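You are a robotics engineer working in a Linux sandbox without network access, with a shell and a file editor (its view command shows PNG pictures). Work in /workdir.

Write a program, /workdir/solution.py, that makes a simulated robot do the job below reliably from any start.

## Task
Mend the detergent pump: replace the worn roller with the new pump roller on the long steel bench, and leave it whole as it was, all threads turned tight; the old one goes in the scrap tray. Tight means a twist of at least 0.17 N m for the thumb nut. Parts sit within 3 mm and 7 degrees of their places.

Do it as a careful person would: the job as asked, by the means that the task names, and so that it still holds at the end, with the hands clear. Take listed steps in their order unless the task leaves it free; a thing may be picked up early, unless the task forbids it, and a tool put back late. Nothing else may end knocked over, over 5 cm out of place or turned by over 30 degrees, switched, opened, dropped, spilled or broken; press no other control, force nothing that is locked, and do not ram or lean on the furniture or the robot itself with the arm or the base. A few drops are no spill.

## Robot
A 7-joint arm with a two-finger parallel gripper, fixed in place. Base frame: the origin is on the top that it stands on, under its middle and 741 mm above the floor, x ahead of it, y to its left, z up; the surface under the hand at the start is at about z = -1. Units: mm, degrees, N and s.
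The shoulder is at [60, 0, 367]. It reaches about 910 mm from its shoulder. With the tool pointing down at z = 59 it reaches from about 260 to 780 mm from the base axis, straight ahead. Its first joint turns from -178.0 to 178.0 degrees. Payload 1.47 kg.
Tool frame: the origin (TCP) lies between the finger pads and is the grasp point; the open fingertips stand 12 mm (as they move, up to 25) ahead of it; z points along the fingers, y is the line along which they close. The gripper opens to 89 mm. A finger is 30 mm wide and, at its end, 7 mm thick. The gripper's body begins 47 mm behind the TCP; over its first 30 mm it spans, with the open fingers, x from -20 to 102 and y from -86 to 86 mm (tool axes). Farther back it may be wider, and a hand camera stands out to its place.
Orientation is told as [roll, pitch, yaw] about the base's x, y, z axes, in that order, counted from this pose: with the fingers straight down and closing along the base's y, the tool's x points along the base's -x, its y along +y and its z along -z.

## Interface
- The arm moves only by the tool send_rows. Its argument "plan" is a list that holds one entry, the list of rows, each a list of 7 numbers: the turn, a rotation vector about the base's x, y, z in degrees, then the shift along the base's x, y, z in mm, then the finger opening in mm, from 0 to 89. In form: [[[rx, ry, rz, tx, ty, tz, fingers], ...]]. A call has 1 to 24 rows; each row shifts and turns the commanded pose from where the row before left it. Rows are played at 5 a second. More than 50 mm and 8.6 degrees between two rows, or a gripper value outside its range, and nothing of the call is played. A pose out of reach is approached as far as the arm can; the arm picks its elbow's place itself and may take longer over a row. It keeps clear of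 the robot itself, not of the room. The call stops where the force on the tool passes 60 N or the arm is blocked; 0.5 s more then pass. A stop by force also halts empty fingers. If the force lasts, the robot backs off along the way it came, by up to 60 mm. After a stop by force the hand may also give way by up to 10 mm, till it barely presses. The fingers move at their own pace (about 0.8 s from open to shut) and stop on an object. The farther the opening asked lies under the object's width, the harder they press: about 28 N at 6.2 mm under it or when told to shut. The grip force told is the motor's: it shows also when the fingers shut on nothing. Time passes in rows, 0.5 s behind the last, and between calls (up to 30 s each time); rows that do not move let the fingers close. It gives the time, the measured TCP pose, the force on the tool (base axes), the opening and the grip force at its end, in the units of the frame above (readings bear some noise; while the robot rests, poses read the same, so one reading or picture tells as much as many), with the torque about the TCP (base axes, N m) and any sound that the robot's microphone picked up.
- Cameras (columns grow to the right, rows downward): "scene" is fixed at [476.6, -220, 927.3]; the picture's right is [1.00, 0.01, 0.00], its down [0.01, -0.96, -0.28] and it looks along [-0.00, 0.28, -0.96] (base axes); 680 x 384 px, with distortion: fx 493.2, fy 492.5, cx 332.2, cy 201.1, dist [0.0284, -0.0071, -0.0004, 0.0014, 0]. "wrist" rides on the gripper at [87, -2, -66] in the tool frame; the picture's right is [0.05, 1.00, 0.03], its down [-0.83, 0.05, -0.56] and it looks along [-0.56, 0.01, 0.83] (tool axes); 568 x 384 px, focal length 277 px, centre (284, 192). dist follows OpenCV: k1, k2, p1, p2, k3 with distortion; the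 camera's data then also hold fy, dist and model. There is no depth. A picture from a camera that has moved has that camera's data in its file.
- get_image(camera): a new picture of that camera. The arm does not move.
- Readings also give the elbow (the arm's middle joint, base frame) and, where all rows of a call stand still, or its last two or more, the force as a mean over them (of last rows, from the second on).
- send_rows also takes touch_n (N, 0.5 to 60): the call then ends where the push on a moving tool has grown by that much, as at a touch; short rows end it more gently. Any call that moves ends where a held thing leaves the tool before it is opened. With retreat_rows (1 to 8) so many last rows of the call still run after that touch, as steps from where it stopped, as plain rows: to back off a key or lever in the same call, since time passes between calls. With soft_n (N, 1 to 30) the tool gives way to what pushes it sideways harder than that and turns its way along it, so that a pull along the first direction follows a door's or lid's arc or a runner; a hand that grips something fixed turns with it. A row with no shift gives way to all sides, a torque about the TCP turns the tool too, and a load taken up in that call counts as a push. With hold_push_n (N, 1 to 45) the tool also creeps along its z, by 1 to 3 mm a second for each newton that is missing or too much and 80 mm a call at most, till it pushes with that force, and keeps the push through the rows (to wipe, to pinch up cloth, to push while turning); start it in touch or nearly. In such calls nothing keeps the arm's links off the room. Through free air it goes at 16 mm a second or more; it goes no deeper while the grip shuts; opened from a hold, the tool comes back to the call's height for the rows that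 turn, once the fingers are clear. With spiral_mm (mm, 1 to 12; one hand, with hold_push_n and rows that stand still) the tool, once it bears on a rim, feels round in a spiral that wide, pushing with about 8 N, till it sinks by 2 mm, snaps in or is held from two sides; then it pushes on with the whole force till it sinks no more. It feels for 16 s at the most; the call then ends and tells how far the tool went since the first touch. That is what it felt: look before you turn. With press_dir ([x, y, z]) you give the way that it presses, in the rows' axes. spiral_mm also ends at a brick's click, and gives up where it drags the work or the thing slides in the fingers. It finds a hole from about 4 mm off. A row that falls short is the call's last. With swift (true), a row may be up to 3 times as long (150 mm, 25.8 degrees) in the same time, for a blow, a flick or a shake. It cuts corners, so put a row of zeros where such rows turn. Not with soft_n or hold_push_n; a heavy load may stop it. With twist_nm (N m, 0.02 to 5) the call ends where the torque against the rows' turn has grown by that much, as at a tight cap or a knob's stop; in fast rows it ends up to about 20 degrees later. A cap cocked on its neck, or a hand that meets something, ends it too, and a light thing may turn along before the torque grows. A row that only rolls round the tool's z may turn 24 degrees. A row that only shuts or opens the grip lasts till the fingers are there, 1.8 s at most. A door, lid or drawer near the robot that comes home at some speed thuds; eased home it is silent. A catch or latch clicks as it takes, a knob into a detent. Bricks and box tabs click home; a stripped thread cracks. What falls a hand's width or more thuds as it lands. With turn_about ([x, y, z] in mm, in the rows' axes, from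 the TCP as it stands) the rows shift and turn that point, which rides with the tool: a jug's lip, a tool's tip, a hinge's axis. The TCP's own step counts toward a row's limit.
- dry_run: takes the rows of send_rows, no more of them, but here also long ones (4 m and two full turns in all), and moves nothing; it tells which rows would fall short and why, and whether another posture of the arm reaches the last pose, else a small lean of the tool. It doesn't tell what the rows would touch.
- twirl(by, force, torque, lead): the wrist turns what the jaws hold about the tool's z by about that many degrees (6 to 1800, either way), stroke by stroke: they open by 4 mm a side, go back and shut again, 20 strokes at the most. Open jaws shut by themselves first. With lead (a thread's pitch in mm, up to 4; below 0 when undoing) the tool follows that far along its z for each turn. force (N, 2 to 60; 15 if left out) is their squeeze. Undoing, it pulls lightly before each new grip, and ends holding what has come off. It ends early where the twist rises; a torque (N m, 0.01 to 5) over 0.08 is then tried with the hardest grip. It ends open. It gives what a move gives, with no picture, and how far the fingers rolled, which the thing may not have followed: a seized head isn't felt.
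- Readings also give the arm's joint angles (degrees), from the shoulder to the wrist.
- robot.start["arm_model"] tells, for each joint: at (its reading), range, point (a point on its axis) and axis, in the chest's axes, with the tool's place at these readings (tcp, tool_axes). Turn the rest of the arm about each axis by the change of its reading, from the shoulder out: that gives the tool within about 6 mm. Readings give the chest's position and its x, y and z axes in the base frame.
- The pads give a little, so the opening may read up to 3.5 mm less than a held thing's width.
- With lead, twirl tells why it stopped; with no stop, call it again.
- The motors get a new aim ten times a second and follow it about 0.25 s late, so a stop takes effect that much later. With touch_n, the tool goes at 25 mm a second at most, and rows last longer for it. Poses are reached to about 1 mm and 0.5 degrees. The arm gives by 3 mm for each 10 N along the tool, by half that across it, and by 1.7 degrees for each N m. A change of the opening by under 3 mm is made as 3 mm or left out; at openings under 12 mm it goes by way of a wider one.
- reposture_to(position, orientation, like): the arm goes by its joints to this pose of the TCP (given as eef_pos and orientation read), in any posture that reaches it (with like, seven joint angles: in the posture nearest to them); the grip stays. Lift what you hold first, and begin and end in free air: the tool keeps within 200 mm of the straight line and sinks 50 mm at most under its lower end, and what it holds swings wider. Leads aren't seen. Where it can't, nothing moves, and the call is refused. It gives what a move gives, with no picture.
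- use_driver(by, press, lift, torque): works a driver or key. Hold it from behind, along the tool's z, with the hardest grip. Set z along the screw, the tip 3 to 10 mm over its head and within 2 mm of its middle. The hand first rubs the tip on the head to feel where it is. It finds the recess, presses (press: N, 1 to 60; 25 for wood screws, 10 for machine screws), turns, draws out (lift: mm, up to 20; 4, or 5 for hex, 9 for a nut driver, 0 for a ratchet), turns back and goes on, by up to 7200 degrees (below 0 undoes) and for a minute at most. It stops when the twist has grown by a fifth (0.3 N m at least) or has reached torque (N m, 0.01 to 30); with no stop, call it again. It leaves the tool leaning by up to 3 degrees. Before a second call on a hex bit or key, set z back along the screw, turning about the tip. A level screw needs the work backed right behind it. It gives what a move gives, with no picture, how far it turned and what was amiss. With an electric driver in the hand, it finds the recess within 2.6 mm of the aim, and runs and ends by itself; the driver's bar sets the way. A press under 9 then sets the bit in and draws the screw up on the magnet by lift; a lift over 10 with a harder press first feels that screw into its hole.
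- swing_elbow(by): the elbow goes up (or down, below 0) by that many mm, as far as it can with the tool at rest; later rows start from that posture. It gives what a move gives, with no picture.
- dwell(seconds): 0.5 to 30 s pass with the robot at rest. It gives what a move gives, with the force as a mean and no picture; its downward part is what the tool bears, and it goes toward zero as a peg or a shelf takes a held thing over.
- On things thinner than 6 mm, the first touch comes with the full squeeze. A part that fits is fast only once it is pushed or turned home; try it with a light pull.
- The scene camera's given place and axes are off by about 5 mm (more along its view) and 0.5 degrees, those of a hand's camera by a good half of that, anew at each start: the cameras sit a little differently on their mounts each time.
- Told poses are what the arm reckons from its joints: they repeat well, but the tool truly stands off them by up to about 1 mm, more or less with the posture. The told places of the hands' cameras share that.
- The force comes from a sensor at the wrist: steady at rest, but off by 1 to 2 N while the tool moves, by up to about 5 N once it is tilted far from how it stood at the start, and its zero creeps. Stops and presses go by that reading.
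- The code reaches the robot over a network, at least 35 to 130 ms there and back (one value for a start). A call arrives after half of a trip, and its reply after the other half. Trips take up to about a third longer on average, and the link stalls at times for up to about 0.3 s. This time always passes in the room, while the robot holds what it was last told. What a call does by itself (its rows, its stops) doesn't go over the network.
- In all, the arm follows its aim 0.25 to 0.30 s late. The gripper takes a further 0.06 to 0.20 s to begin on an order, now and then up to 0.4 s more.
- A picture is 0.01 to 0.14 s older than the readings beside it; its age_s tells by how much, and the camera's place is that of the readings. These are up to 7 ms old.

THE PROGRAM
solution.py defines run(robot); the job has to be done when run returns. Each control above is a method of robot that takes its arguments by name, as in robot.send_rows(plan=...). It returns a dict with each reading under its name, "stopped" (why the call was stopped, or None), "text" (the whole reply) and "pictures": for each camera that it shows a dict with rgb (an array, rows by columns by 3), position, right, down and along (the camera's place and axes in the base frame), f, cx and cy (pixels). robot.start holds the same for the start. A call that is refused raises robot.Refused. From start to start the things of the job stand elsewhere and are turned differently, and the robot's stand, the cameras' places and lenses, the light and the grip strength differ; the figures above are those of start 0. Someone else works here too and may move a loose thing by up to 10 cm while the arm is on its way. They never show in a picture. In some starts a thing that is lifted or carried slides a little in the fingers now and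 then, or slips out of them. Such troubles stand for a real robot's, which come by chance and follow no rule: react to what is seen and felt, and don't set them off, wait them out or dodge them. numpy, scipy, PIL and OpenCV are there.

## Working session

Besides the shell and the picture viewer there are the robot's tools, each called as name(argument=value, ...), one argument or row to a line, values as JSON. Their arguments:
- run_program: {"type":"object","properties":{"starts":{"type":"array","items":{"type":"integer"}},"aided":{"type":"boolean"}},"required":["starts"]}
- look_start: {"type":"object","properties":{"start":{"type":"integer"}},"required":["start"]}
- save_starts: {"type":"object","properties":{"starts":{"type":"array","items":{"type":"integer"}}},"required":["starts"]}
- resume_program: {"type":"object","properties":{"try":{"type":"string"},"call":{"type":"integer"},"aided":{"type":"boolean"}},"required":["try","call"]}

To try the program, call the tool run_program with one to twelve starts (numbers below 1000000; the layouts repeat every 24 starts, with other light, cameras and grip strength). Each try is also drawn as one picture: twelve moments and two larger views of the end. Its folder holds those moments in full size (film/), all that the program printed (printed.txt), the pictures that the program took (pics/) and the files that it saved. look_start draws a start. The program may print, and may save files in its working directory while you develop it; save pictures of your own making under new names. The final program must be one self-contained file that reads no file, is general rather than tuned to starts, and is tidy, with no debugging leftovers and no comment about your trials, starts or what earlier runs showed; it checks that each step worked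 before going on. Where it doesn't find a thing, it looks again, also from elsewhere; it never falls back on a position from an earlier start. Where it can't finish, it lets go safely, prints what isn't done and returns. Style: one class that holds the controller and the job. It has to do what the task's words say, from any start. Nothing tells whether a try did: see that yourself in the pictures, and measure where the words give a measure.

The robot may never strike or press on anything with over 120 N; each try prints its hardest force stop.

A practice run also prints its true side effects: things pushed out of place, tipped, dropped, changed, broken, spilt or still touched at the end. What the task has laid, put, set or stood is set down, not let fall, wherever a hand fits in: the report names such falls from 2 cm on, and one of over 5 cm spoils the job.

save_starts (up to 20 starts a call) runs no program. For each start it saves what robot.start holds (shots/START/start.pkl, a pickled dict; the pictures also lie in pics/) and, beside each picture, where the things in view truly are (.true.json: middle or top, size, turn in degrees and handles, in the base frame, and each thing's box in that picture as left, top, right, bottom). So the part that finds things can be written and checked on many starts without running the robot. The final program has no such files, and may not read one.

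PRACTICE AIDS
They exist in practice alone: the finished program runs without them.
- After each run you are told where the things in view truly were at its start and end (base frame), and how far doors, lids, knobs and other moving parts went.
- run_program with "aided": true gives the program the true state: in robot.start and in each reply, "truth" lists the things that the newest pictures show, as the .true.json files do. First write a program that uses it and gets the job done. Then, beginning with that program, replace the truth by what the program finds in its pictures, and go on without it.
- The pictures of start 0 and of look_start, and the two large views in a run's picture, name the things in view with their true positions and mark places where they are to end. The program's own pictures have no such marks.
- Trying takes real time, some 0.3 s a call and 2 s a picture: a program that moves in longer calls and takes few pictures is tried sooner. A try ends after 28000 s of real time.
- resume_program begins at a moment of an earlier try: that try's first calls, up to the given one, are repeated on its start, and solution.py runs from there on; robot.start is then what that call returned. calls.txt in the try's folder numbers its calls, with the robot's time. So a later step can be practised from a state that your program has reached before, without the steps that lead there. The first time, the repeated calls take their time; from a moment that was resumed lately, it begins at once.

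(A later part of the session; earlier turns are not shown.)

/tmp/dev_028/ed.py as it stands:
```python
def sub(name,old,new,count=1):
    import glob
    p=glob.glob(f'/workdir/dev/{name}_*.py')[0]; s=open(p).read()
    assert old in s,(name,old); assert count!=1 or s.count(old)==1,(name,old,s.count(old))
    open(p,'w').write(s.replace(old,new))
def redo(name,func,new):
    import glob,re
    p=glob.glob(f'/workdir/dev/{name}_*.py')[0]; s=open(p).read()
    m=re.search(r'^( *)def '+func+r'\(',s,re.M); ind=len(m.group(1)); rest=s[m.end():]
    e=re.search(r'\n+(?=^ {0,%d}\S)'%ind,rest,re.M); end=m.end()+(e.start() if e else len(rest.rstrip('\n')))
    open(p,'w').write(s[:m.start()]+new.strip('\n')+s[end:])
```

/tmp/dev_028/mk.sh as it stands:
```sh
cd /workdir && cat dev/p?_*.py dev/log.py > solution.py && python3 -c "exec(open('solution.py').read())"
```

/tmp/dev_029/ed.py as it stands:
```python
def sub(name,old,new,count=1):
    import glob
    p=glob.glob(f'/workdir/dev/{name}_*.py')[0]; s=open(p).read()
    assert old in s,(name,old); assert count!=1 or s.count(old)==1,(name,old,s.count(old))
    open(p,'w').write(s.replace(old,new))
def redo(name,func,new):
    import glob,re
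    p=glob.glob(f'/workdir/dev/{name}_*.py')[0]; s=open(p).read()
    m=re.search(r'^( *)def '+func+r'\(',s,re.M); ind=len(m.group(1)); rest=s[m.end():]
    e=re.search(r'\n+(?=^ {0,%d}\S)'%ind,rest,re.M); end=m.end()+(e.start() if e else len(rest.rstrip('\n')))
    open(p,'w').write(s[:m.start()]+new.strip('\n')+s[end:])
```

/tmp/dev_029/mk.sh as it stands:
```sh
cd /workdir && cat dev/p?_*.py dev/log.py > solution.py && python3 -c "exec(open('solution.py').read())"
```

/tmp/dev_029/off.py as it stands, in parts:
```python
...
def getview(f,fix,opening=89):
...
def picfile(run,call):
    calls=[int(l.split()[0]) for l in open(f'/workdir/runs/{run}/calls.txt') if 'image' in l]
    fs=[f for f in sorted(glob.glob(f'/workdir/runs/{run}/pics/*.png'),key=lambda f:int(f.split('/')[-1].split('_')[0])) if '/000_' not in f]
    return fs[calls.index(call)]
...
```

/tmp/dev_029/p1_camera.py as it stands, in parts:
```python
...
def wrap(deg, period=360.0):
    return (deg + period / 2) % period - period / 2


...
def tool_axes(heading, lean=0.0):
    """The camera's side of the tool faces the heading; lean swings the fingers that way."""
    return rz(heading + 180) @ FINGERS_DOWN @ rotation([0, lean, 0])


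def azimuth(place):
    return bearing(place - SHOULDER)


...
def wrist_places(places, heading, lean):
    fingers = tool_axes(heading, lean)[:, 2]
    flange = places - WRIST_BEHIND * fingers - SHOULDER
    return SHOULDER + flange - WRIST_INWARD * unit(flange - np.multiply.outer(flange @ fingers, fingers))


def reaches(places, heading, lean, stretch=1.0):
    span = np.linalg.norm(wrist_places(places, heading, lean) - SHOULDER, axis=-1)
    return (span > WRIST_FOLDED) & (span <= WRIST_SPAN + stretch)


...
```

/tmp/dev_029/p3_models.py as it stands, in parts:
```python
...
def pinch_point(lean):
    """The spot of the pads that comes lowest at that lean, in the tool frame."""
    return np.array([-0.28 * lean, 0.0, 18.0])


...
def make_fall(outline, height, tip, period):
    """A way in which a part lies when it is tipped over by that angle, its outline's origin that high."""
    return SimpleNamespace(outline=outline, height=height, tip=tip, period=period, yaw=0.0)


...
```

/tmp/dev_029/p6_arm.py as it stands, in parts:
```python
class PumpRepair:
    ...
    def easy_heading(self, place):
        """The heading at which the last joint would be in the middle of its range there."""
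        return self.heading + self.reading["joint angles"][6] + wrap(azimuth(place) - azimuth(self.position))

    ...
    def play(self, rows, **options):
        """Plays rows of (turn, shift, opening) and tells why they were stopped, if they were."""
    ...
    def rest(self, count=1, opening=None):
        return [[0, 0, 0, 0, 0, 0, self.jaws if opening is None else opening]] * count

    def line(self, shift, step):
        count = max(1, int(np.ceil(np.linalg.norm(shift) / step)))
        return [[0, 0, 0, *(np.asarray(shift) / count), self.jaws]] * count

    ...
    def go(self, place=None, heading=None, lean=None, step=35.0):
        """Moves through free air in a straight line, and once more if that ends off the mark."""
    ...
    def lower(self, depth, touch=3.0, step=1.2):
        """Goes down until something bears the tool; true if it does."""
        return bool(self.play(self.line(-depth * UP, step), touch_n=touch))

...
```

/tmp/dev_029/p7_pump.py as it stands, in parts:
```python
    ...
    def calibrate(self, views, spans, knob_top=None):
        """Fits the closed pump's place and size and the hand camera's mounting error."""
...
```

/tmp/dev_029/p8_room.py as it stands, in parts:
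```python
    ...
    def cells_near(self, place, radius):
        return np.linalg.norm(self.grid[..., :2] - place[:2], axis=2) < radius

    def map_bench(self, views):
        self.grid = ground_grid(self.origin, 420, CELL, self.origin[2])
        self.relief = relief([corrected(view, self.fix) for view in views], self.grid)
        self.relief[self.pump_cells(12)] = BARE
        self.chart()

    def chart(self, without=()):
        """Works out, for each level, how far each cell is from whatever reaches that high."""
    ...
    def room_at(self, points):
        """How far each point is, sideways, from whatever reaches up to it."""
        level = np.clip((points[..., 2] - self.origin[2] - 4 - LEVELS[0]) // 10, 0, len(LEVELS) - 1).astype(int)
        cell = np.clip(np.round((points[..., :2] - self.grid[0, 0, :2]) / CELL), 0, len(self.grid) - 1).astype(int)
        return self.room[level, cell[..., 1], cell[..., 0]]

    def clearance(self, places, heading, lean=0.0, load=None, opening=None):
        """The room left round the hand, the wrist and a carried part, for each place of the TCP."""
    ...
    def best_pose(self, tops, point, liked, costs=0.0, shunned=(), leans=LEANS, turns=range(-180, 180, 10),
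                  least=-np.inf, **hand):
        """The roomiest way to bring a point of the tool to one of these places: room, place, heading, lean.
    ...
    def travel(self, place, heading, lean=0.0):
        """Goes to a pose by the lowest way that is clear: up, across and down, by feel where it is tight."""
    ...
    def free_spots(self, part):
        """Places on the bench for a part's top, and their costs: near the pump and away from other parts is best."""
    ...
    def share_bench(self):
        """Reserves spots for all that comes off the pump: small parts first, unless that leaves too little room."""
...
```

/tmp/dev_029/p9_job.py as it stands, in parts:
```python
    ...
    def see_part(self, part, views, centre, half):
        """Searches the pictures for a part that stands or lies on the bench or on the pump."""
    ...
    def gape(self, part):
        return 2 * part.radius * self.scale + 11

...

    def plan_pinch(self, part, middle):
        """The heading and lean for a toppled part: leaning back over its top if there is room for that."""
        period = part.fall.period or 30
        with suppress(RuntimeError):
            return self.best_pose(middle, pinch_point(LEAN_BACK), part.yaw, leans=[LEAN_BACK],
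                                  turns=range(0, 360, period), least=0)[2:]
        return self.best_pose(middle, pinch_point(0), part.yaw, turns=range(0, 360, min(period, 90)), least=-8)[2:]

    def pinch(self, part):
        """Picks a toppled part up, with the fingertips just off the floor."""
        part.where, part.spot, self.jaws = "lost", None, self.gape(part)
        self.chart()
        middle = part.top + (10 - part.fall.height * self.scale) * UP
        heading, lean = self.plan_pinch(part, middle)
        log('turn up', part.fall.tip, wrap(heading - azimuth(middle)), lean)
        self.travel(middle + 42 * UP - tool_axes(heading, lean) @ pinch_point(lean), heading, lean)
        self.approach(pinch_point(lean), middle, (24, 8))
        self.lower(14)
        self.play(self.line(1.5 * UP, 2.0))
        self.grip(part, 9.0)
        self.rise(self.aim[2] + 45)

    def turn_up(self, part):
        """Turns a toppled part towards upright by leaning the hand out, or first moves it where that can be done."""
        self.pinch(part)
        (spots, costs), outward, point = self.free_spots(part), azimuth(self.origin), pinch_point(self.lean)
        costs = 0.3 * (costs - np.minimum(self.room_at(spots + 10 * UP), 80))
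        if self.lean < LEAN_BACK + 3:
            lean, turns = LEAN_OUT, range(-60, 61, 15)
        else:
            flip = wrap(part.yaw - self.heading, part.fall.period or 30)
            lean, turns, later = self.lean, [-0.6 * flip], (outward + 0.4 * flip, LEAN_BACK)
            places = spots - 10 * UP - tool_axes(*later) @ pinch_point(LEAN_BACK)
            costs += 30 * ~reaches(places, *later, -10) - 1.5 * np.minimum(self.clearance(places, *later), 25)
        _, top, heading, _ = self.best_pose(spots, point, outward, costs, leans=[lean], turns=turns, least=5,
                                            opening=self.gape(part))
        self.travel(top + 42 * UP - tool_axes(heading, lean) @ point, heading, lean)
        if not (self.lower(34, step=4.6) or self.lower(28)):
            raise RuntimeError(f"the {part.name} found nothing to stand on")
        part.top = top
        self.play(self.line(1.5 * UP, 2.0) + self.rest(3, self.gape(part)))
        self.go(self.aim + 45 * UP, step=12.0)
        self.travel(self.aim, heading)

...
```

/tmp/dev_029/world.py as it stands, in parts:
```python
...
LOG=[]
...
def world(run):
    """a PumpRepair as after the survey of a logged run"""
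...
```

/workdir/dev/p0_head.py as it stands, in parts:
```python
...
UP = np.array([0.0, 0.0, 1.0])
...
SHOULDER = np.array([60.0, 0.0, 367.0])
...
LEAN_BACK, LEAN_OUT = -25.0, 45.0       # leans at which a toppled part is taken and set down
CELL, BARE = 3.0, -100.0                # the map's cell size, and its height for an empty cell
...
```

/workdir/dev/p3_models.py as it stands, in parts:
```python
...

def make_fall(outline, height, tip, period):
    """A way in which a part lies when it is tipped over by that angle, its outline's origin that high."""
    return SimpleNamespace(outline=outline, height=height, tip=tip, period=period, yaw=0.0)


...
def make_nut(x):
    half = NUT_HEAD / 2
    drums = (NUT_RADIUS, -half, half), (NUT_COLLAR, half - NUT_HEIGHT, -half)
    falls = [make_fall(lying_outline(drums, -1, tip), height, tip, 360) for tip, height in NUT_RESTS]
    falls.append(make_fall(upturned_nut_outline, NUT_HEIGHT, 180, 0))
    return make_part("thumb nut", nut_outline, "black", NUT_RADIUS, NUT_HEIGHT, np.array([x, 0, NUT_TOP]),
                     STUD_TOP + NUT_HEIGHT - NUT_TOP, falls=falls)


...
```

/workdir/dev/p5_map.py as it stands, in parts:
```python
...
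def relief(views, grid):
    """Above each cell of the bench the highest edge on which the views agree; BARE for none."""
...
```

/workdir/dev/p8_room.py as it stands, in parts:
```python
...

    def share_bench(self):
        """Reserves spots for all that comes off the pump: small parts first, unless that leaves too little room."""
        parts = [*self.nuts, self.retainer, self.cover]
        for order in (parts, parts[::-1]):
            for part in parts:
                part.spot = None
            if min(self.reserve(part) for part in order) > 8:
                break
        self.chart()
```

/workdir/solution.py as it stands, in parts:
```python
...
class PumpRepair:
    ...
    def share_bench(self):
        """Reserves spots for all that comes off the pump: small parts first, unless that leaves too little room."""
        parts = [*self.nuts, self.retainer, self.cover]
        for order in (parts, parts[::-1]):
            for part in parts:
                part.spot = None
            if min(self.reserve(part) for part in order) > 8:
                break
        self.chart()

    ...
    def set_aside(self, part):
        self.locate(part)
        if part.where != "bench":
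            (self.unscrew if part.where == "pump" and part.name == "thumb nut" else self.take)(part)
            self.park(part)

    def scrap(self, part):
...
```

View /workdir/dev/b.png

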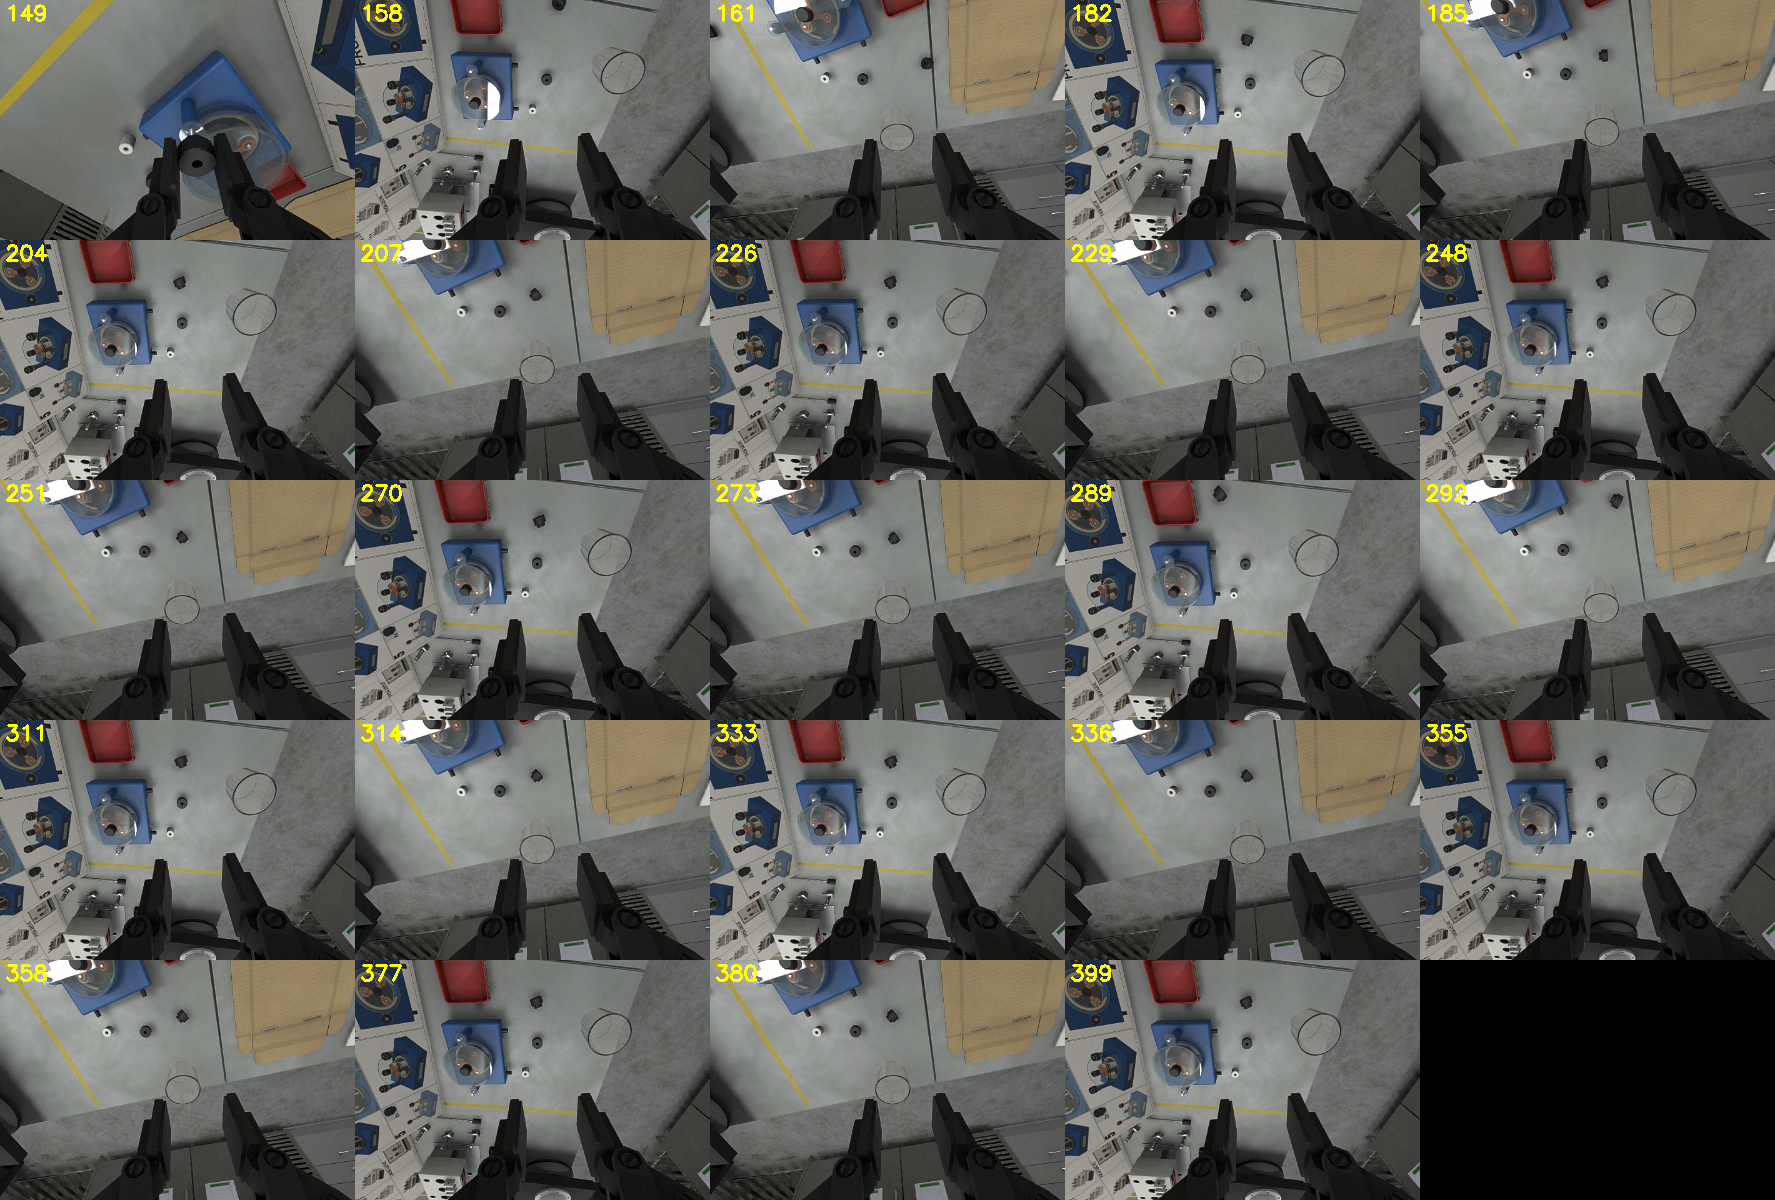

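```bash
cd /workdir && cat > /tmp/t.py <<'E'
exec(open('/workdir/dev/world.py').read())
j=world('028_start60'); j.share_bench()
print('origin',j.origin,azimuth(j.origin),[np.round(p.spot[0]) for p in j.parts[:4]])
a,b=j.nuts; a.where,a.top,a.spot='bench',np.array([564,179,j.origin[2]+20]),None
b.where,b.spot='lost',None; j.jaws=j.gape(b); j.chart()
for c in ((204,207),(289,292)):
    views=[getview(picfile('031_start24012',k),np.zeros(6),36) for k in c]
    LOG.clear(); print(j.see_part(b,views,j.origin,280), b.top, b.yaw, b.fall.tip,[l[3] for l in LOG if l[0]=='see'])
    middle=b.top+(10-b.fall.height*j.scale)*UP
    pl=middle-tool_axes(b.yaw,-25)@pinch_point(-25)
    print('az',azimuth(middle),'easy',j.easy_heading(middle),'span',np.linalg.norm(wrist_places(pl,b.yaw,-25)-SHOULDER),'room',j.clearance(pl,b.yaw,-25), j.plan_pinch(b,middle))
    h,l=j.plan_pinch(b,middle)
    flip=wrap(b.yaw-h,360); later=(azimuth(j.origin)+0.4*flip,-25)
    spots,costs=j.free_spots(b)
    places=spots-10*UP-tool_axes(*later)@pinch_point(-25)
    r=reaches(places,*later,-10); cl=j.clearance(places,*later)
    print('flip',flip,'later',later,'n',len(spots),r.sum(),[(r&(cl>t)).sum() for t in (0,5,10,20)])
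    b.where='lost'
E
python3 /tmp/t.py
```

```text
origin [508.22 314.28  -8.51] 35.03712174326739 [array([492.,  82.,  61.]), array([404., 202.,   8.]), array([556., 170.,  12.]), array([628., 226.,  12.])]Traceback (most recent call last):
  File "/tmp/t.py", line 8, in <module>
    LOG.clear(); print(j.see_part(b,views,j.origin,280), b.top, b.yaw, b.fall.tip,[l[3] for l in LOG if l[0]=='see'])
                                                                       ^^^^^^^^^^
AttributeError: 'NoneType' object has no attribute 'tip'
```

```bash
cd /workdir && python3 - <<'E'
s=open('/tmp/t.py').read()
s=s.replace("j=world('028_start60'); j.share_bench()","""j=world('028_start60'); run='031_start24012'
calls=[int(l.split()[0]) for l in open(f'/workdir/runs/{run}/calls.txt') if 'image' in l]
vs=[getview(picfile(run,k),np.zeros(6)) for k in calls[2:19]]
j.fix=np.zeros(6); j.calibrate(vs[:13:2],(6,4,2)); j.map_bench(vs[:13]); j.calibrate(vs[13:]+vs[:13:4],(6,4,2))
j.relief[j.cells_near(j.new.top,22)]=BARE
j.share_bench()""").replace("np.zeros(6),36","j.fix,36")
open('/tmp/t.py','w').write(s)
E
python3 /tmp/t.py
```

```text
origin [509.37776804 314.20888116  -9.45352643] 34.96158369313536 [array([493.,  82.,  60.]), array([405., 202.,   7.]), array([557., 170.,  11.]), array([629., 226.,  11.])]
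True [651.36818136 205.61329791   3.18156344] 34.63031056854218 90.0 [[0.0, 0.0, 0.0, 0.0], [0.0, 0.0, 0.0, 0.0], [0.42, 0.86, 0.66, 0.47]]
az 19.172094824473316 easy 35.289535839962355 span 665.6107651793541 room [31.07267925] [np.float64(34.63031056854218), 0]
flip 0.0 later (np.float64(34.96158369313536), -25) n 2369 1497 [np.int64(44), np.int64(16), np.int64(2), np.int64(0)]
True [694.24566358 258.63784313   3.1815637 ] -34.793343592511306 90.0 [[0.0, 0.0, 0.0, 0.0], [0.0, 0.0, 0.0, 0.0], [0.45, 0.85, 0.62, 0.48]]
az 22.18505109948229 easy 38.30249211497133 span 682.4997617356256 room [-10.] [np.float64(-34.793343592511306), 0]
flip 0.0 later (np.float64(34.96158369313536), -25) n 2369 1497 [np.int64(44), np.int64(16), np.int64(2), np.int64(0)]
```

```bash
cd /workdir && python3 - <<'E'
exec(open('/workdir/dev/ed.py').read())
sub('p3','''def make_fall(outline, height, tip, period):
    """A way in which a part lies when it is tipped over by that angle, its outline's origin that high."""
    return SimpleNamespace(outline=outline, height=height, tip=tip, period=period, yaw=0.0)
''','''def make_fall(outline, height, tip, period, need=60.0):
    """A way in which a part lies when it is tipped over by that angle, its outline's origin that high.

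    Turned back by need, it settles nearer to upright.
    """
    return SimpleNamespace(outline=outline, height=height, tip=tip, period=period, need=need, yaw=0.0)
''')
sub('p3','height, tip, 360) for tip','height, tip, 360, 40.0) for tip')
redo('p9','plan_pinch','''    def plan_pinch(self, part, middle):
        """The heading and lean for a toppled part: leaning back over its top if there is room for that."""
        period = part.fall.period or 30
        for lean in (LEAN_BACK, -16, -8, 0):
            if LEAN_OUT - lean >= part.fall.need:
                with suppress(RuntimeError):
                    return self.best_pose(middle, pinch_point(lean), part.yaw, leans=[lean],
                                          turns=range(0, 360, period), least=0)[2:]
        return self.best_pose(middle, pinch_point(0), part.yaw, turns=range(0, 360, min(period, 90)), least=-8)[2:]

    def plan_release(self, part):
        """Where to put a pinched part: turned towards upright, or else so that the next grip can do that."""
        (spots, costs), outward, point = self.free_spots(part), azimuth(self.origin), pinch_point(self.lean)
        costs = 0.3 * (costs - np.minimum(self.room_at(spots + 10 * UP), 80))
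        flip, hand = wrap(part.yaw - self.heading, part.fall.period or 30), {"least": 5, "opening": self.gape(part)}
        if abs(flip) < 5 and LEAN_OUT - self.lean > part.fall.need - 1:
            return self.best_pose(spots, point, outward, costs, leans=[LEAN_OUT], turns=range(-60, 61, 15), **hand)
        for margin in (20, 6):
            for later in outward + np.array([0, 45, -45, 90, -90]):
                places = spots - 10 * UP - tool_axes(later, LEAN_BACK) @ pinch_point(LEAN_BACK)
                apt = reaches(places, later, LEAN_BACK, -10) & (self.clearance(places, later, LEAN_BACK) > margin)
                if apt.any():
                    with suppress(RuntimeError):
                        return self.best_pose(spots[apt], point, later - flip, costs[apt], leans=[self.lean],
                                              turns=[0], **hand)
        raise RuntimeError(f"there is no room to stand the {part.name} up")
''')
sub('p9','''        part.where, part.spot, self.jaws = "lost", None, self.gape(part)
        self.chart()
''','''        part.where, self.jaws = "lost", self.gape(part)
        self.clear_spots()
''')
redo('p9','turn_up','''    def turn_up(self, part):
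        """Turns a toppled part towards upright by leaning the hand out, or first moves it where that can be done."""
        self.pinch(part)
        _, top, heading, lean = self.plan_release(part)
        log('release', top, wrap(heading - azimuth(top)), lean)
        self.travel(top + 42 * UP - tool_axes(heading, lean) @ pinch_point(self.lean), heading, lean)
        if not (self.lower(34, step=4.6) or self.lower(28)):
            raise RuntimeError(f"the {part.name} found nothing to stand on")
        part.top = top
        self.play(self.line(1.5 * UP, 2.0) + self.rest(3, self.gape(part)))
        self.go(self.aim + 45 * UP, step=12.0)
        self.travel(self.aim, heading)
''')
sub('p8','''            for part in parts:
                part.spot = None
''','''            self.clear_spots()
''')
sub('p8','''    def share_bench(self):''','''    def clear_spots(self):
        for part in self.parts:
            part.spot = None
        self.chart()

    def share_bench(self):''')
E
sed -n '/def turn_up/,/def height_over/p' dev/p9_job.py | tail -8; cat dev/test_drop.py
```

```text
        part.top = top
        self.play(self.line(1.5 * UP, 2.0) + self.rest(3, self.gape(part)))
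        self.go(self.aim + 45 * UP, step=12.0)
        self.travel(self.aim, heading)

    # ------------------------------------------------------------ putting a part

    def height_over(self, top):


def where(j, part):
    t = things(j.robot.get_image(camera='scene')); trace(j, None, None)
    t = t + things(j.robot.get_image(camera='wrist')); trace(j, None, None)
    name = {'new roller': 'pump roller', 'cover': 'pump cover', 'retainer': 'roller retainer'}.get(part.name, part.name)
    out = set()
    for x in t:
        if x['name'] == name and x.get('centre'):
            p = rz(-j.yaw) @ (x['centre'] - j.origin)
            if name == 'pump roller' and any(apart(p, pin_place(a, 0)) < 6 and (part.seat is None or apart(p, part.seat) > 8) for a in PIN_ANGLES): continue
            out.add((tuple(int(v) for v in p), x.get('tilt'), round(wrap(x['yaw'] - j.yaw))))
    return sorted(out)


def run(robot):
    j = PumpRepair(robot)
    rng = np.random.default_rng(int(abs(robot.start['eef_pos'][0] * 10)))
    j.survey()
    j.new.seat = pin_place(90, ROLLER_TOP)
    for part, count in ((j.nuts[0], 5), (j.new, 4)):
        if part.where == 'pump':
            j.set_aside(part)
        home = part.top.copy()
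        if part is j.new:
            home = np.append(j.cover.spot[0][:2], home[2]); j.cover.spot = None
        for k in range(count):
            j.take(part)
            j.fly(home, azimuth(home))
            try:
                j.travel(*j.best_pose(home + np.outer(rng.uniform(90, 200, 3), UP), 0 * UP, rng.uniform(-180, 180), leans=[rng.uniform(25, 45)], least=8)[1:])
            except RuntimeError as e:
                log('TEST travel', str(e))
            j.note_release('lost')
            j.play(j.rest(8))
            j.go(lean=0.0)
            log('DROP', part.name, where(j, part))
            trouble = j.persist(j.locate, part)
            log('AFTER', trouble, part.where, where(j, part))
            if trouble:
                break
    j.withdraw()
```

```bash
cd /workdir && python3 - <<'E'
exec(open('/workdir/dev/ed.py').read())
sub('p8','''        parts = [*self.nuts, self.retainer, self.cover]
''','''        parts = [part for part in (*self.nuts, self.retainer, self.cover) if part.where == "pump"]
''')
sub('p9','''        if part.where != "bench":
            (self.unscrew''','''        if part.where != "bench":
            if part.spot is None:
                self.share_bench()
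            (self.unscrew''')
s=open('dev/test_drop.py').read()
s=s.replace("    j.new.seat =","    free = j.cover.spot[0][:2].copy()\n    j.new.seat =").replace("np.append(j.cover.spot[0][:2], home[2])","np.append(free, home[2])").replace("(j.nuts[0], 5), (j.new, 4)","(j.nuts[0], 5), (j.new, 3)")
open('dev/test_drop.py','w').write(s)
E
sh dev/mk.sh && cat dev/test_drop.py >> solution.py && python3 -c "import solution"
```

```text
(no output)
```

run_program(
  starts=[24012,53,81,69,66],
  aided=true,
)

```text
start 24012: the program ran to its end; ended at 1211 s after 742 calls; force stops 0; side effects: none; picture: runs/032_start24012/film.png
truly, at the start (base frame, mm): pump roller middle [491.0, 298.0, 50.0], turned 14.0 degrees; pump roller middle [479.0, 190.0, 3.0], turned -138.0 degrees; pump roller middle [503.0, 338.0, 50.0], turned 14.0 degrees; roller retainer middle [507.0, 320.0, 70.0], turned 14.0 degrees; pump cover middle [508.0, 315.0, 69.0], turned 14.0 degrees; thumb nut middle [449.0, 300.0, 97.0], turned 14.0 degrees; thumb nut middle [568.0, 329.0, 98.0], turned -134.0 degrees; worn roller middle [531.0, 308.0, 50.0], turned 14.0 degrees; scrap tray top [656.0, 350.0, -5.0], turned 15.0 degrees; pivot pin middle [256.0, 373.0, -3.0], turned -82.0 degrees; draw lever middle [205.0, 311.0, 23.0], turned 18.0 degrees; draw lever middle [176.0, 399.0, 23.0], turned 33.0 degrees; draw lever middle [194.0, 474.0, 23.0], turned 33.0 degrees; leaflet middle [478.0, 524.0, 124.0], turned 8.0 degrees; detergent pump middle [511.0, 304.0, 43.0], turned 14.0 degrees; ice cream tap middle [37.0, 357.0, 59.0], turned 7.0 degrees
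truly, at the end (base frame, mm): pump roller middle [549.0, 177.0, 3.0], turned 157.0 degrees; pump cover middle [508.0, 315.0, 69.0], turned 14.0 degrees; thumb nut middle [449.0, 300.0, 97.0], turned 14.0 degrees; thumb nut middle [561.0, 128.0, 1.0], turned 166.0 degrees; tumbler middle [635.0, 60.0, 37.0], turned -120.0 degrees; detergent pump middle [511.0, 304.0, 43.0], turned 14.0 degrees; pizza box left side middle [782.0, 223.0, -8.0], turned to -0.0 degrees (shut 90.0, open 0.0); pizza box left front ear middle [797.0, 114.0, -8.0], turned to 0.0 degrees (shut 90.0, open 0.0); leaflet middle [478.0, 524.0, 124.0], turned 8.0 degrees; pizza box left back ear middle [768.0, 329.0, -8.0], turned to 0.0 degrees (shut 90.0, open 0.0)
truly, parts that move: pizza box left back ear turns from 90 (shut) to 0 (open) degrees: 0 at the start, 0 to 0 on the way, 0 at the end; pizza box left lid wing turns from 90 (shut) to 0 (open) degrees: 0 at the start, 0 to 0 on the way, 0 at the end; pizza box left side turns from 90 (shut) to 0 (open) degrees: 0 at the start, 0 to 0 on the way, -0 at the end; pizza box left front ear turns from 90 (shut) to 0 (open) degrees: 0 at the start, 0 to 0 on the way, 0 at the end; pizza box front wall turns from 90 (shut) to 0 (open) degrees: -0 at the start, -0 to -0 on the way, -0 at the end; pizza box wall top turns from 90 (shut) to 0 (open) degrees: 0 at the start, 0 to 0 on the way, 0 at the end; pizza box back wall turns from 90 (shut) to 0 (open) degrees: -0 at the start, -0 to -0 on the way, -0 at the end; pizza box inner wall turns from 90 (shut) to 0 (open) degrees: 0 at the start, 0 to 0 on the way, 0 at the end

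start 53: the program ran to its end; ended at 787 s after 498 calls; force stops 0; side effects: none; picture: runs/032_start53/film.png
truly, at the start (base frame, mm): pump roller middle [299.0, -552.0, 51.0], turned -73.0 degrees; pump roller middle [311.0, -591.0, 51.0], turned -73.0 degrees; pump roller middle [236.0, -408.0, 3.0], turned 74.0 degrees; roller retainer middle [322.0, -566.0, 71.0], turned -73.0 degrees; pump cover middle [316.0, -568.0, 70.0], turned -73.0 degrees; thumb nut middle [299.0, -509.0, 99.0], turned -128.0 degrees; thumb nut middle [334.0, -627.0, 98.0], turned -73.0 degrees; worn roller middle [339.0, -561.0, 51.0], turned -73.0 degrees; scrap tray top [261.0, -721.0, -5.0], turned -96.0 degrees; draw lever middle [268.0, -272.0, 23.0], turned -78.0 degrees; pivot pin middle [327.0, -312.0, -2.0], turned -171.0 degrees; draw lever middle [361.0, -245.0, 23.0], turned -59.0 degrees; ice cream tap middle [306.0, -110.0, 55.0], turned -78.0 degrees; kitchen roll middle [45.0, -432.0, 106.0], turned -136.0 degrees; draw lever middle [428.0, -225.0, 23.0], turned -54.0 degrees; drip tray middle [166.0, -140.0, 1.0], turned -78.0 degrees
truly, at the end (base frame, mm): pump roller middle [299.0, -552.0, 51.0], turned -73.0 degrees; pump roller middle [311.0, -591.0, 51.0], turned -73.0 degrees; pump roller middle [136.0, -689.0, 3.0], turned 58.0 degrees; roller retainer middle [322.0, -566.0, 71.0], turned -73.0 degrees; pump cover middle [317.0, -568.0, 70.0], turned -73.0 degrees; thumb nut middle [299.0, -509.0, 99.0], turned -128.0 degrees; thumb nut middle [149.0, -545.0, 4.0], turned -12.0 degrees; worn roller middle [339.0, -561.0, 51.0], turned -73.0 degrees; dish soap bottle middle [34.0, -595.0, 121.0], turned -59.0 degrees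; kitchen roll middle [45.0, -432.0, 106.0], turned -136.0 degrees; detergent pump middle [306.0, -571.0, 43.0], turned -73.0 degrees; pizza box left front ear middle [129.0, -876.0, -7.0], turned to 0.0 degrees (shut 90.0, open 0.0); pizza box left side middle [236.0, -853.0, -7.0], turned to 0.0 degrees (shut 90.0, open 0.0)
truly, parts that move: pizza box left back ear turns from 90 (shut) to 0 (open) degrees: 0 at the start, 0 to 0 on the way, 0 at the end; pizza box left lid wing turns from 90 (shut) to 0 (open) degrees: 0 at the start, 0 to 0 on the way, 0 at the end; pizza box left side turns from 90 (shut) to 0 (open) degrees: 0 at the start, 0 to 0 on the way, 0 at the end; pizza box left front ear turns from 90 (shut) to 0 (open) degrees: 0 at the start, 0 to 0 on the way, 0 at the end; pizza box front wall turns from 90 (shut) to 0 (open) degrees: -0 at the start, -0 to -0 on the way, -0 at the end; pizza box wall top turns from 90 (shut) to 0 (open) degrees: 0 at the start, 0 to 0 on the way, 0 at the end; pizza box inner wall turns from 90 (shut) to 0 (open) degrees: 0 at the start, 0 to 0 on the way, 0 at the end; pizza box back wall turns from 90 (shut) to 0 (open) degrees: -0 at the start, -0 to -0 on the way, -0 at the end

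start 81: the program crashed; ended at 887 s after 336 calls; force stops 0; side effects: dose cover is still touched; picture: runs/032_start81/film.png
truly, at the start (base frame, mm): pump roller middle [112.0, 618.0, 58.0], turned 56.0 degrees; pump roller middle [61.0, 716.0, 11.0], turned 156.0 degrees; pump roller middle [93.0, 655.0, 58.0], turned 56.0 degrees; roller retainer middle [108.0, 645.0, 79.0], turned 57.0 degrees; pump cover middle [113.0, 642.0, 78.0], turned 57.0 degrees; thumb nut middle [79.0, 590.0, 105.0], turned 57.0 degrees; thumb nut middle [147.0, 693.0, 107.0], turned 169.0 degrees; worn roller middle [135.0, 652.0, 58.0], turned 57.0 degrees; scrap tray top [234.0, 766.0, 3.0], turned 69.0 degrees; pivot pin middle [-90.0, 495.0, 5.0], turned -31.0 degrees; draw lever middle [-40.0, 396.0, 31.0], turned 55.0 degrees; leaflet middle [-69.0, 763.0, 131.0], turned 59.0 degrees; detergent pump middle [122.0, 636.0, 51.0], turned 56.0 degrees; draw lever middle [-139.0, 468.0, 31.0], turned 68.0 degrees; draw lever middle [-213.0, 500.0, 31.0], turned 54.0 degrees; ice cream tap middle [-234.0, 319.0, 68.0], turned 79.0 degrees
truly, at the end (base frame, mm): pump roller middle [61.0, 716.0, 11.0], turned 156.0 degrees; roller retainer middle [109.0, 645.0, 79.0], turned 56.0 degrees; pump cover middle [114.0, 642.0, 78.0], turned 56.0 degrees; worn roller middle [136.0, 652.0, 58.0], turned 56.0 degrees; scrap tray top [234.0, 766.0, 3.0], turned 69.0 degrees; detergent pump middle [124.0, 636.0, 51.0], turned 56.0 degrees; leaflet middle [-69.0, 763.0, 131.0], turned 59.0 degrees; scrap tray middle [234.0, 766.0, 13.0], turned 69.0 degrees; pizza box left lid wing middle [178.0, 931.0, 0.0], turned to 0.0 degrees (shut 90.0, open 0.0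); pizza box left back ear middle [265.0, 868.0, 0.0], turned to 0.0 degrees (shut 90.0, open 0.0); pivot pin middle [-90.0, 495.0, 5.0], turned -31.0 degrees; pizza box left side middle [357.0, 812.0, 0.0], turned to 0.0 degrees (shut 90.0, open 0.0); draw lever middle [-153.0, 468.0, 31.0], turned 94.0 degrees; pizza box lid middle [229.0, 1010.0, 0.0], turned to 0.0 degrees (shut 90.0, open 0.0); draw lever middle [-213.0, 500.0, 31.0], turned 54.0 degrees; pizza box back wall middle [317.0, 957.0, 0.0], turned to -0.0 degrees (shut 90.0, open 0.0)
truly, parts that move: pizza box left back ear turns from 90 (shut) to 0 (open) degrees: 0 at the start, 0 to 0 on the way, 0 at the end; pizza box left side turns from 90 (shut) to 0 (open) degrees: 0 at the start, 0 to 0 on the way, 0 at the end; pizza box left lid wing turns from 90 (shut) to 0 (open) degrees: 0 at the start, 0 to 0 on the way, 0 at the end; pizza box left front ear turns from 90 (shut) to 0 (open) degrees: 0 at the start, 0 to 0 on the way, 0 at the end; pizza box lid turns from 90 (shut) to 0 (open) degrees: 0 at the start, 0 to 0 on the way, 0 at the end; pizza box back wall turns from 90 (shut) to 0 (open) degrees: -0 at the start, -0 to -0 on the way, -0 at the end
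Traceback (most recent call last):
  File "solution.py", line 1716, in run
    j.take(part)
    ~~~~~~^^^^^^
  File "solution.py", line 1299, in take
    self.close_in(part)
    ~~~~~~~~~~~~~^^^^^^
  File "solution.py", line 1265, in close_in
    self.approach(self.grip_point(part), part.top, (17, 5, 0))
    ~~~~~~~~~~~~~^^^^^^^^^^^^^^^^^^^^^^^^^^^^^^^^^^^^^^^^^^^^^
  File "solution.py", line 742, in approach
    raise RuntimeError("something is in the way")
RuntimeError: something is in the way

start 69: the program ran to its end; ended at 1237 s after 722 calls; force stops 0; side effects: none; picture: runs/032_start69/film.png
truly, at the start (base frame, mm): pump roller middle [136.0, 292.0, 10.0], turned -85.0 degrees; pump roller middle [185.0, 480.0, 55.0], turned 46.0 degrees; pump roller middle [146.0, 490.0, 55.0], turned 46.0 degrees; roller retainer middle [159.0, 478.0, 75.0], turned 46.0 degrees; pump cover middle [163.0, 474.0, 74.0], turned 46.0 degrees; thumb nut middle [122.0, 431.0, 100.0], turned 46.0 degrees; thumb nut middle [204.0, 517.0, 100.0], turned 46.0 degrees; worn roller middle [157.0, 452.0, 55.0], turned 46.0 degrees; scrap tray top [297.0, 551.0, 2.0], turned -104.0 degrees; carbon cartridge middle [290.0, 273.0, 111.0], turned -143.0 degrees; detergent pump middle [171.0, 467.0, 48.0], turned 46.0 degrees; tumbler middle [408.0, 387.0, 44.0], turned -148.0 degrees; scrap tray middle [297.0, 551.0, 12.0], turned -104.0 degrees; leaflet middle [6.0, 602.0, 131.0], turned 50.0 degrees; pivot pin middle [-97.0, 365.0, 5.0], turned -37.0 degrees; pizza box left side middle [407.0, 604.0, 0.0], turned to 0.0 degrees (shut 90.0, open 0.0)
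truly, at the end (base frame, mm): pump roller middle [167.0, 360.0, 8.0], turned -101.0 degrees; pump roller middle [184.0, 481.0, 55.0], turned 47.0 degrees; pump roller middle [145.0, 490.0, 55.0], turned 47.0 degrees; roller retainer middle [158.0, 478.0, 75.0], turned 47.0 degrees; pump cover middle [162.0, 474.0, 74.0], turned 47.0 degrees; thumb nut middle [121.0, 431.0, 100.0], turned 47.0 degrees; thumb nut middle [146.0, 313.0, 8.0], turned -118.0 degrees; worn roller middle [157.0, 452.0, 55.0], turned 47.0 degrees; scrap tray top [297.0, 551.0, 2.0], turned -104.0 degrees; carbon cartridge middle [291.0, 274.0, 111.0], turned -142.0 degrees; detergent pump middle [170.0, 467.0, 48.0], turned 47.0 degrees; leaflet middle [2.0, 607.0, 131.0], turned 49.0 degrees; tumbler middle [408.0, 387.0, 44.0], turned -148.0 degrees; pivot pin middle [-97.0, 365.0, 5.0], turned -37.0 degrees; scrap tray middle [297.0, 551.0, 12.0], turned -104.0 degrees; draw lever middle [-85.0, 286.0, 30.0], turned 56.0 degrees
truly, parts that move: pizza box left side turns from 90 (shut) to 0 (open) degrees: 0 at the start, 0 to 0 on the way, 0 at the end; pizza box left back ear turns from 90 (shut) to 0 (open) degrees: 0 at the start, 0 to 0 on the way, 0 at the end; pizza box left front ear turns from 90 (shut) to 0 (open) degrees: 0 at the start, 0 to 0 on the way, 0 at the end; pizza box left lid wing turns from 90 (shut) to 0 (open) degrees: 0 at the start, 0 to 0 on the way, 0 at the end; pizza box front wall turns from 90 (shut) to 0 (open) degrees: -0 at the start, -0 to -0 on the way, -0 at the end

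start 66: the program ran to its end; ended at 705 s after 346 calls; force stops 0; side effects: dose roller0 on the floor; picture: runs/032_start66/film.png
truly, at the start (base frame, mm): pump roller middle [479.0, -375.0, 52.0], turned -65.0 degrees; pump roller middle [496.0, -412.0, 52.0], turned -65.0 degrees; pump roller middle [360.0, -308.0, 4.0], turned -121.0 degrees; roller retainer middle [504.0, -386.0, 72.0], turned -65.0 degrees; pump cover middle [498.0, -389.0, 71.0], turned -65.0 degrees; thumb nut middle [473.0, -333.0, 100.0], turned 163.0 degrees; thumb nut middle [524.0, -445.0, 100.0], turned 177.0 degrees; worn roller middle [520.0, -379.0, 52.0], turned -65.0 degrees; scrap tray top [593.0, -536.0, -4.0], turned 179.0 degrees; soda crystals tub middle [183.0, -376.0, 48.0], turned 60.0 degrees; kitchen roll middle [390.0, -623.0, 107.0], turned 15.0 degrees; draw lever middle [345.0, -171.0, 24.0], turned -38.0 degrees; detergent pump middle [488.0, -393.0, 44.0], turned -65.0 degrees; pivot pin middle [441.0, -154.0, -2.0], turned -138.0 degrees; drip tray middle [196.0, -103.0, 2.0], turned -37.0 degrees; draw lever middle [433.0, -103.0, 24.0], turned -65.0 degrees
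truly, at the end (base frame, mm): pump roller middle [479.0, -375.0, 52.0], turned -65.0 degrees; pump roller middle [496.0, -412.0, 52.0], turned -65.0 degrees; roller retainer middle [504.0, -386.0, 72.0], turned -65.0 degrees; pump cover middle [499.0, -389.0, 71.0], turned -65.0 degrees; thumb nut middle [473.0, -333.0, 100.0], turned 163.0 degrees; thumb nut middle [358.0, -546.0, 5.0], turned -78.0 degrees; worn roller middle [520.0, -379.0, 52.0], turned -65.0 degrees; scrap tray top [593.0, -536.0, -4.0], turned 179.0 degrees; leaflet middle [712.0, -251.0, 125.0], turned -55.0 degrees; draw lever middle [484.0, -58.0, 24.0], turned -56.0 degrees; leaflet middle [542.0, 179.0, 125.0], turned -55.0 degrees; draw lever middle [433.0, -103.0, 24.0], turned -65.0 degrees
truly, parts that move: pizza box left back ear turns from 90 (shut) to 0 (open) degrees: 0 at the start, 0 to 0 on the way, 0 at the end; pizza box left side turns from 90 (shut) to 0 (open) degrees: 0 at the start, 0 to 0 on the way, 0 at the end; pizza box left lid wing turns from 90 (shut) to 0 (open) degrees: 0 at the start, 0 to 0 on the way, 0 at the end; pizza box left front ear turns from 90 (shut) to 0 (open) degrees: 0 at the start, 0 to 0 on the way, 0 at the end
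```

```bash
cd /workdir && cp /tmp/solution_029.py solution.py; for d in runs/032_*; do echo "== $d"; grep -hE "^(MISHAP|turn up|release|DROP|AFTER|TEST)" $d/log.txt | sed -E 's/\.[0-9]+//g; s/thumb //; s/, \(-(5[0-9]|6[0-9]), -?[0-9], 10[0-9]\), 0, -?[0-9]+\)//; s/\(\(-(5[0-9]|6[0-9]), -?[0-9], 10[0-9]\), 0, -?[0-9]+\)(, )?//' | cut -c1-90 | tr '\n' '|' | sed 's/|DROP/\nDROP/g; s/ @[0-9]*|release/ >/g'; echo; done
```

```text
== runs/032_start24012
DROP nut [((191, -207, 11), 90, -157)] @126|turn up 90 -68 8 > [516, 106, 12] 21 8 @148|turn up 90 21 -25 > [500, 98, 12] 22 45 @171|AFTER None bench [((-70, -205, 8), 0, -19)] @187
DROP nut [((-135, -75, 8), 0, 173), ] @208|turn up 58 -65 -25 > [500, 98, 12] 22 45 @224|turn up 58 113 0 > [484, 98, 12] -68 0 @248|turn up 90 16 -25 > [500, 98, 12] 22 45 @271|AFTER None bench [((-75, -211, 8), 0, -174)] @287
DROP nut [((21, -152, 8), 0, 89)] @308|AFTER None bench [((21, -152, 8), 0, 89)] @317
DROP nut [((-23, -216, 11), 90, 102)] @338|turn up 90 101 0 > [484, 98, 12] -68 -0 @353|turn up 90 21 -25 > [500, 98, 12] 22 45 @376|AFTER None bench [((-70, -206, 8), 0, 7)] @392
DROP nut [((29, -144, 10), 58, -32)] @413|turn up 58 19 0 > [508, 98, 12] -157 -0 @428|turn up 58 27 -25 > [500, 98, 12] 22 45 @454|AFTER None bench [((-57, -203, 8), 0, 157)] @470
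DROP new roller [((-122, -327, 8), 88, -21), ((0, 24, 57), 0, 0)] @491|turn up 90 -3 0 > [428, 130, 15] -74 -0 @506|turn up 90 15 -25 > [548, 178, 15] 29 45 @529|AFTER None bench [((-2, -147, 10), 0, -9)] @545
DROP new roller [((-82, -213, 8), 90, -2), ((0, 24, 57), 0, 0)] @578|turn up 90 2 0 > [428, 130, 15] 105 0 @593|turn up 90 11 -25 > [548, 178, 15] 29 45 @615|AFTER None bench [((4, -138, 10), 180, 107)] @632
DROP new roller [((-73, -222, 8), 90, 15), ((0, 24, 57), 0, 0)] @653|MISHAP locate the hand cannot get to a place [496, 76, 334] 30 @661|MISHAP locate the hand cannot get to a place [491, 81, 334] 30 @671|MISHAP locate the hand cannot get to a place [492, 81, 334] 30 @681|turn up 90 20 0 > [428, 130, 15] 105 0 @699|turn up 90 12 -25 > [548, 178, 15] 29 45 @725|AFTER None bench [((5, -142, 10), 0, 143)] @741|
== runs/032_start53
DROP nut [((-55, -135, 12), 90, -128)] @138|turn up 90 -31 0 @145|MISHAP locate there is no room to stand the nut up [171, -550, 62] 24 @153|turn up 90 -31 0 @166|MISHAP locate there is no room to stand the nut up [171, -550, 62] 24 @174|turn up 90 -32 0 @187|MISHAP locate there is no room to stand the nut up [171, -550, 62] 24 @195|turn up 90 -31 0 @208|MISHAP locate there is no room to stand the nut up [170, -550, 62] 24 @216|AFTER there is no room to stand the nut up lost [((-56, -137, 57), 90, -127)] @218
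DROP new roller [((76, -277, 9), 90, -174)] @240|turn up 90 -70 32 @247|MISHAP locate there is no room to stand the new roller up [75, -719, 66] 19 @255|MISHAP locate the hand cannot get to a place [72, -665, 334] 29 @269|turn up 90 -69 32 @279|MISHAP locate there is no room to stand the new roller up [74, -721, 65] 20 @287|turn up 90 112 -25 > [132, -688, 15] -41 45 @308|AFTER None bench [((56, -210, 11), 180, 88)] @325
DROP new roller [((56, -164, 9), 90, 7)] @346|turn up 90 17 0 @353|MISHAP locate there is no room to stand the new roller up [176, -668, 62] 24 @361|turn up 90 16 0 > [180, -568, 15] -122 -0 @382|turn up 90 -65 -16 > [132, -688, 15] -41 45 @406|AFTER None bench [((56, -202, 11), 180, -173)] @422
DROP new roller [((76, -158, 9), 90, 0)] @443|turn up 90 98 -8 > [156, -512, 15] 13 -8 @458|turn up 90 18 -25 > [132, -688, 15] -41 45 @480|AFTER None bench [((63, -208, 11), 180, 131)] @497|
== runs/032_start66
DROP nut [((9, -199, 8), 180, 109)] @129|turn up 180 -88 -25 > [361, -469, 13] 75 45 @144|turn up 90 -96 0 > [281, -493, 13] -110 -0 @167|turn up 90 67 -25 @182|MISHAP locate the fingers did not close on the nut [282, -493, 22] 36 @190|MISHAP locate the hand cannot get to a place [282, -492, 334] 36 @201|MISHAP locate the hand cannot get to a place [361, -546, 335] 36 @214|MISHAP locate the hand cannot get to a place [360, -545, 335] 36 @227|AFTER the hand cannot get to a place lost [((84, -192, 11), 90, -13)] @229
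DROP new roller [((371, -1601, -731), 90, 95)] @250|MISHAP locate the new roller was not found [360, -379, 334] 30 @273|MISHAP locate the hand cannot get to a place [501, -268, 334] 30 @298|MISHAP locate the hand cannot get to a place [582, -413, 335] 30 @318|MISHAP locate the hand cannot get to a place [719, -89, 335] 30 @343|AFTER the hand cannot get to a place lost [] @345|
== runs/032_start69
DROP nut [((-117, -233, 9), 180, 78), ] @137|turn up 58 -73 28 > [385, 482, 17] -158 27 @154|AFTER None bench [] @172|turn up 180 4 -25 > [297, 402, 17] -26 45 @184|turn up 58 -26 -8 > [289, 434, 17] -119 -7 @207|turn up 58 -132 0 > [297, 402, 17] -26 45 @230|turn up 90 -29 -8 > [105, 346, 17] -139 -8 @253|turn up 90 39 -25 > [297, 402, 17] -26 45 @276
DROP nut [((-129, -59, 9), 180, -98), ] @313|AFTER None bench [((-129, -59, 9), 180, -98), ] @322|turn up 180 -80 -25 > [297, 402, 17] -26 45 @334
DROP nut [((-131, 84, 12), 90, 4), ] @370|turn up 90 -134 0 > [113, 338, 17] -138 0 @388|turn up 90 134 0 > [305, 458, 17] 61 0 @410|turn up 90 -30 -25 > [297, 402, 17] -26 45 @435|AFTER None bench [((32, -145, 9), 0, -44)] @452
DROP nut [((-131, -36, 12), 90, 173), ] @473|turn up 90 41 -16 > [297, 402, 17] -26 45 @488|AFTER None bench [((29, -140, 9), 0, 111)] @506
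DROP nut [((-171, -174, 9), 180, -134), ] @527|turn up 58 101 24 > [161, 330, 17] 50 23 @544|AFTER None bench [] @563
DROP new roller [] @584|turn up 90 36 -16 > [289, 386, 21] -41 45 @603|AFTER None bench [] @622
DROP new roller [((-78, -83, 9), 90, -147), ((0, 22, 56), 0, 1)] @643|turn up 90 6 28 @651|MISHAP locate the fingers did not close on the new roller [167, 353, 144] 29 @661|turn up 90 1 28 @674|MISHAP locate something is in the way [166, 358, 59] 29 @679|turn up 90 5 28 @690|MISHAP locate something is in the way [166, 357, 58] 29 @695|turn up 90 1 28 @706|MISHAP locate the fingers did not close on the new roller [166, 353, 149] 29 @716|AFTER the fingers did not close on the new roller lost [((-78, -83, 9), 90, -147), ((0, 22|
== runs/032_start81
DROP nut [((-159, -68, 9), 180, 38), ] @131|turn up 58 32 0 > [250, 569, 19] 13 45 @146|AFTER None bench [((20, -141, 9), 180, 11)] @162|turn up 180 -72 -25 > [242, 561, 19] 13 45 @174|turn up 90 13 -16 > [234, 545, 19] 12 45 @196|TEST travel a move was stopped in row 18: the held thing left the tool; the commanded pose
DROP nut [((-416, 122, 19), 59, -127), ] @230|MISHAP locate the nut was not found [6, 433, 335] 35 @252|MISHAP locate the nut was not found [15, 572, 334] 35 @277|MISHAP locate the nut was not found [15, 572, 335] 35 @302|MISHAP locate the nut was not found [16, 572, 334] 35 @327|AFTER the nut was not found lost [] @329|
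```

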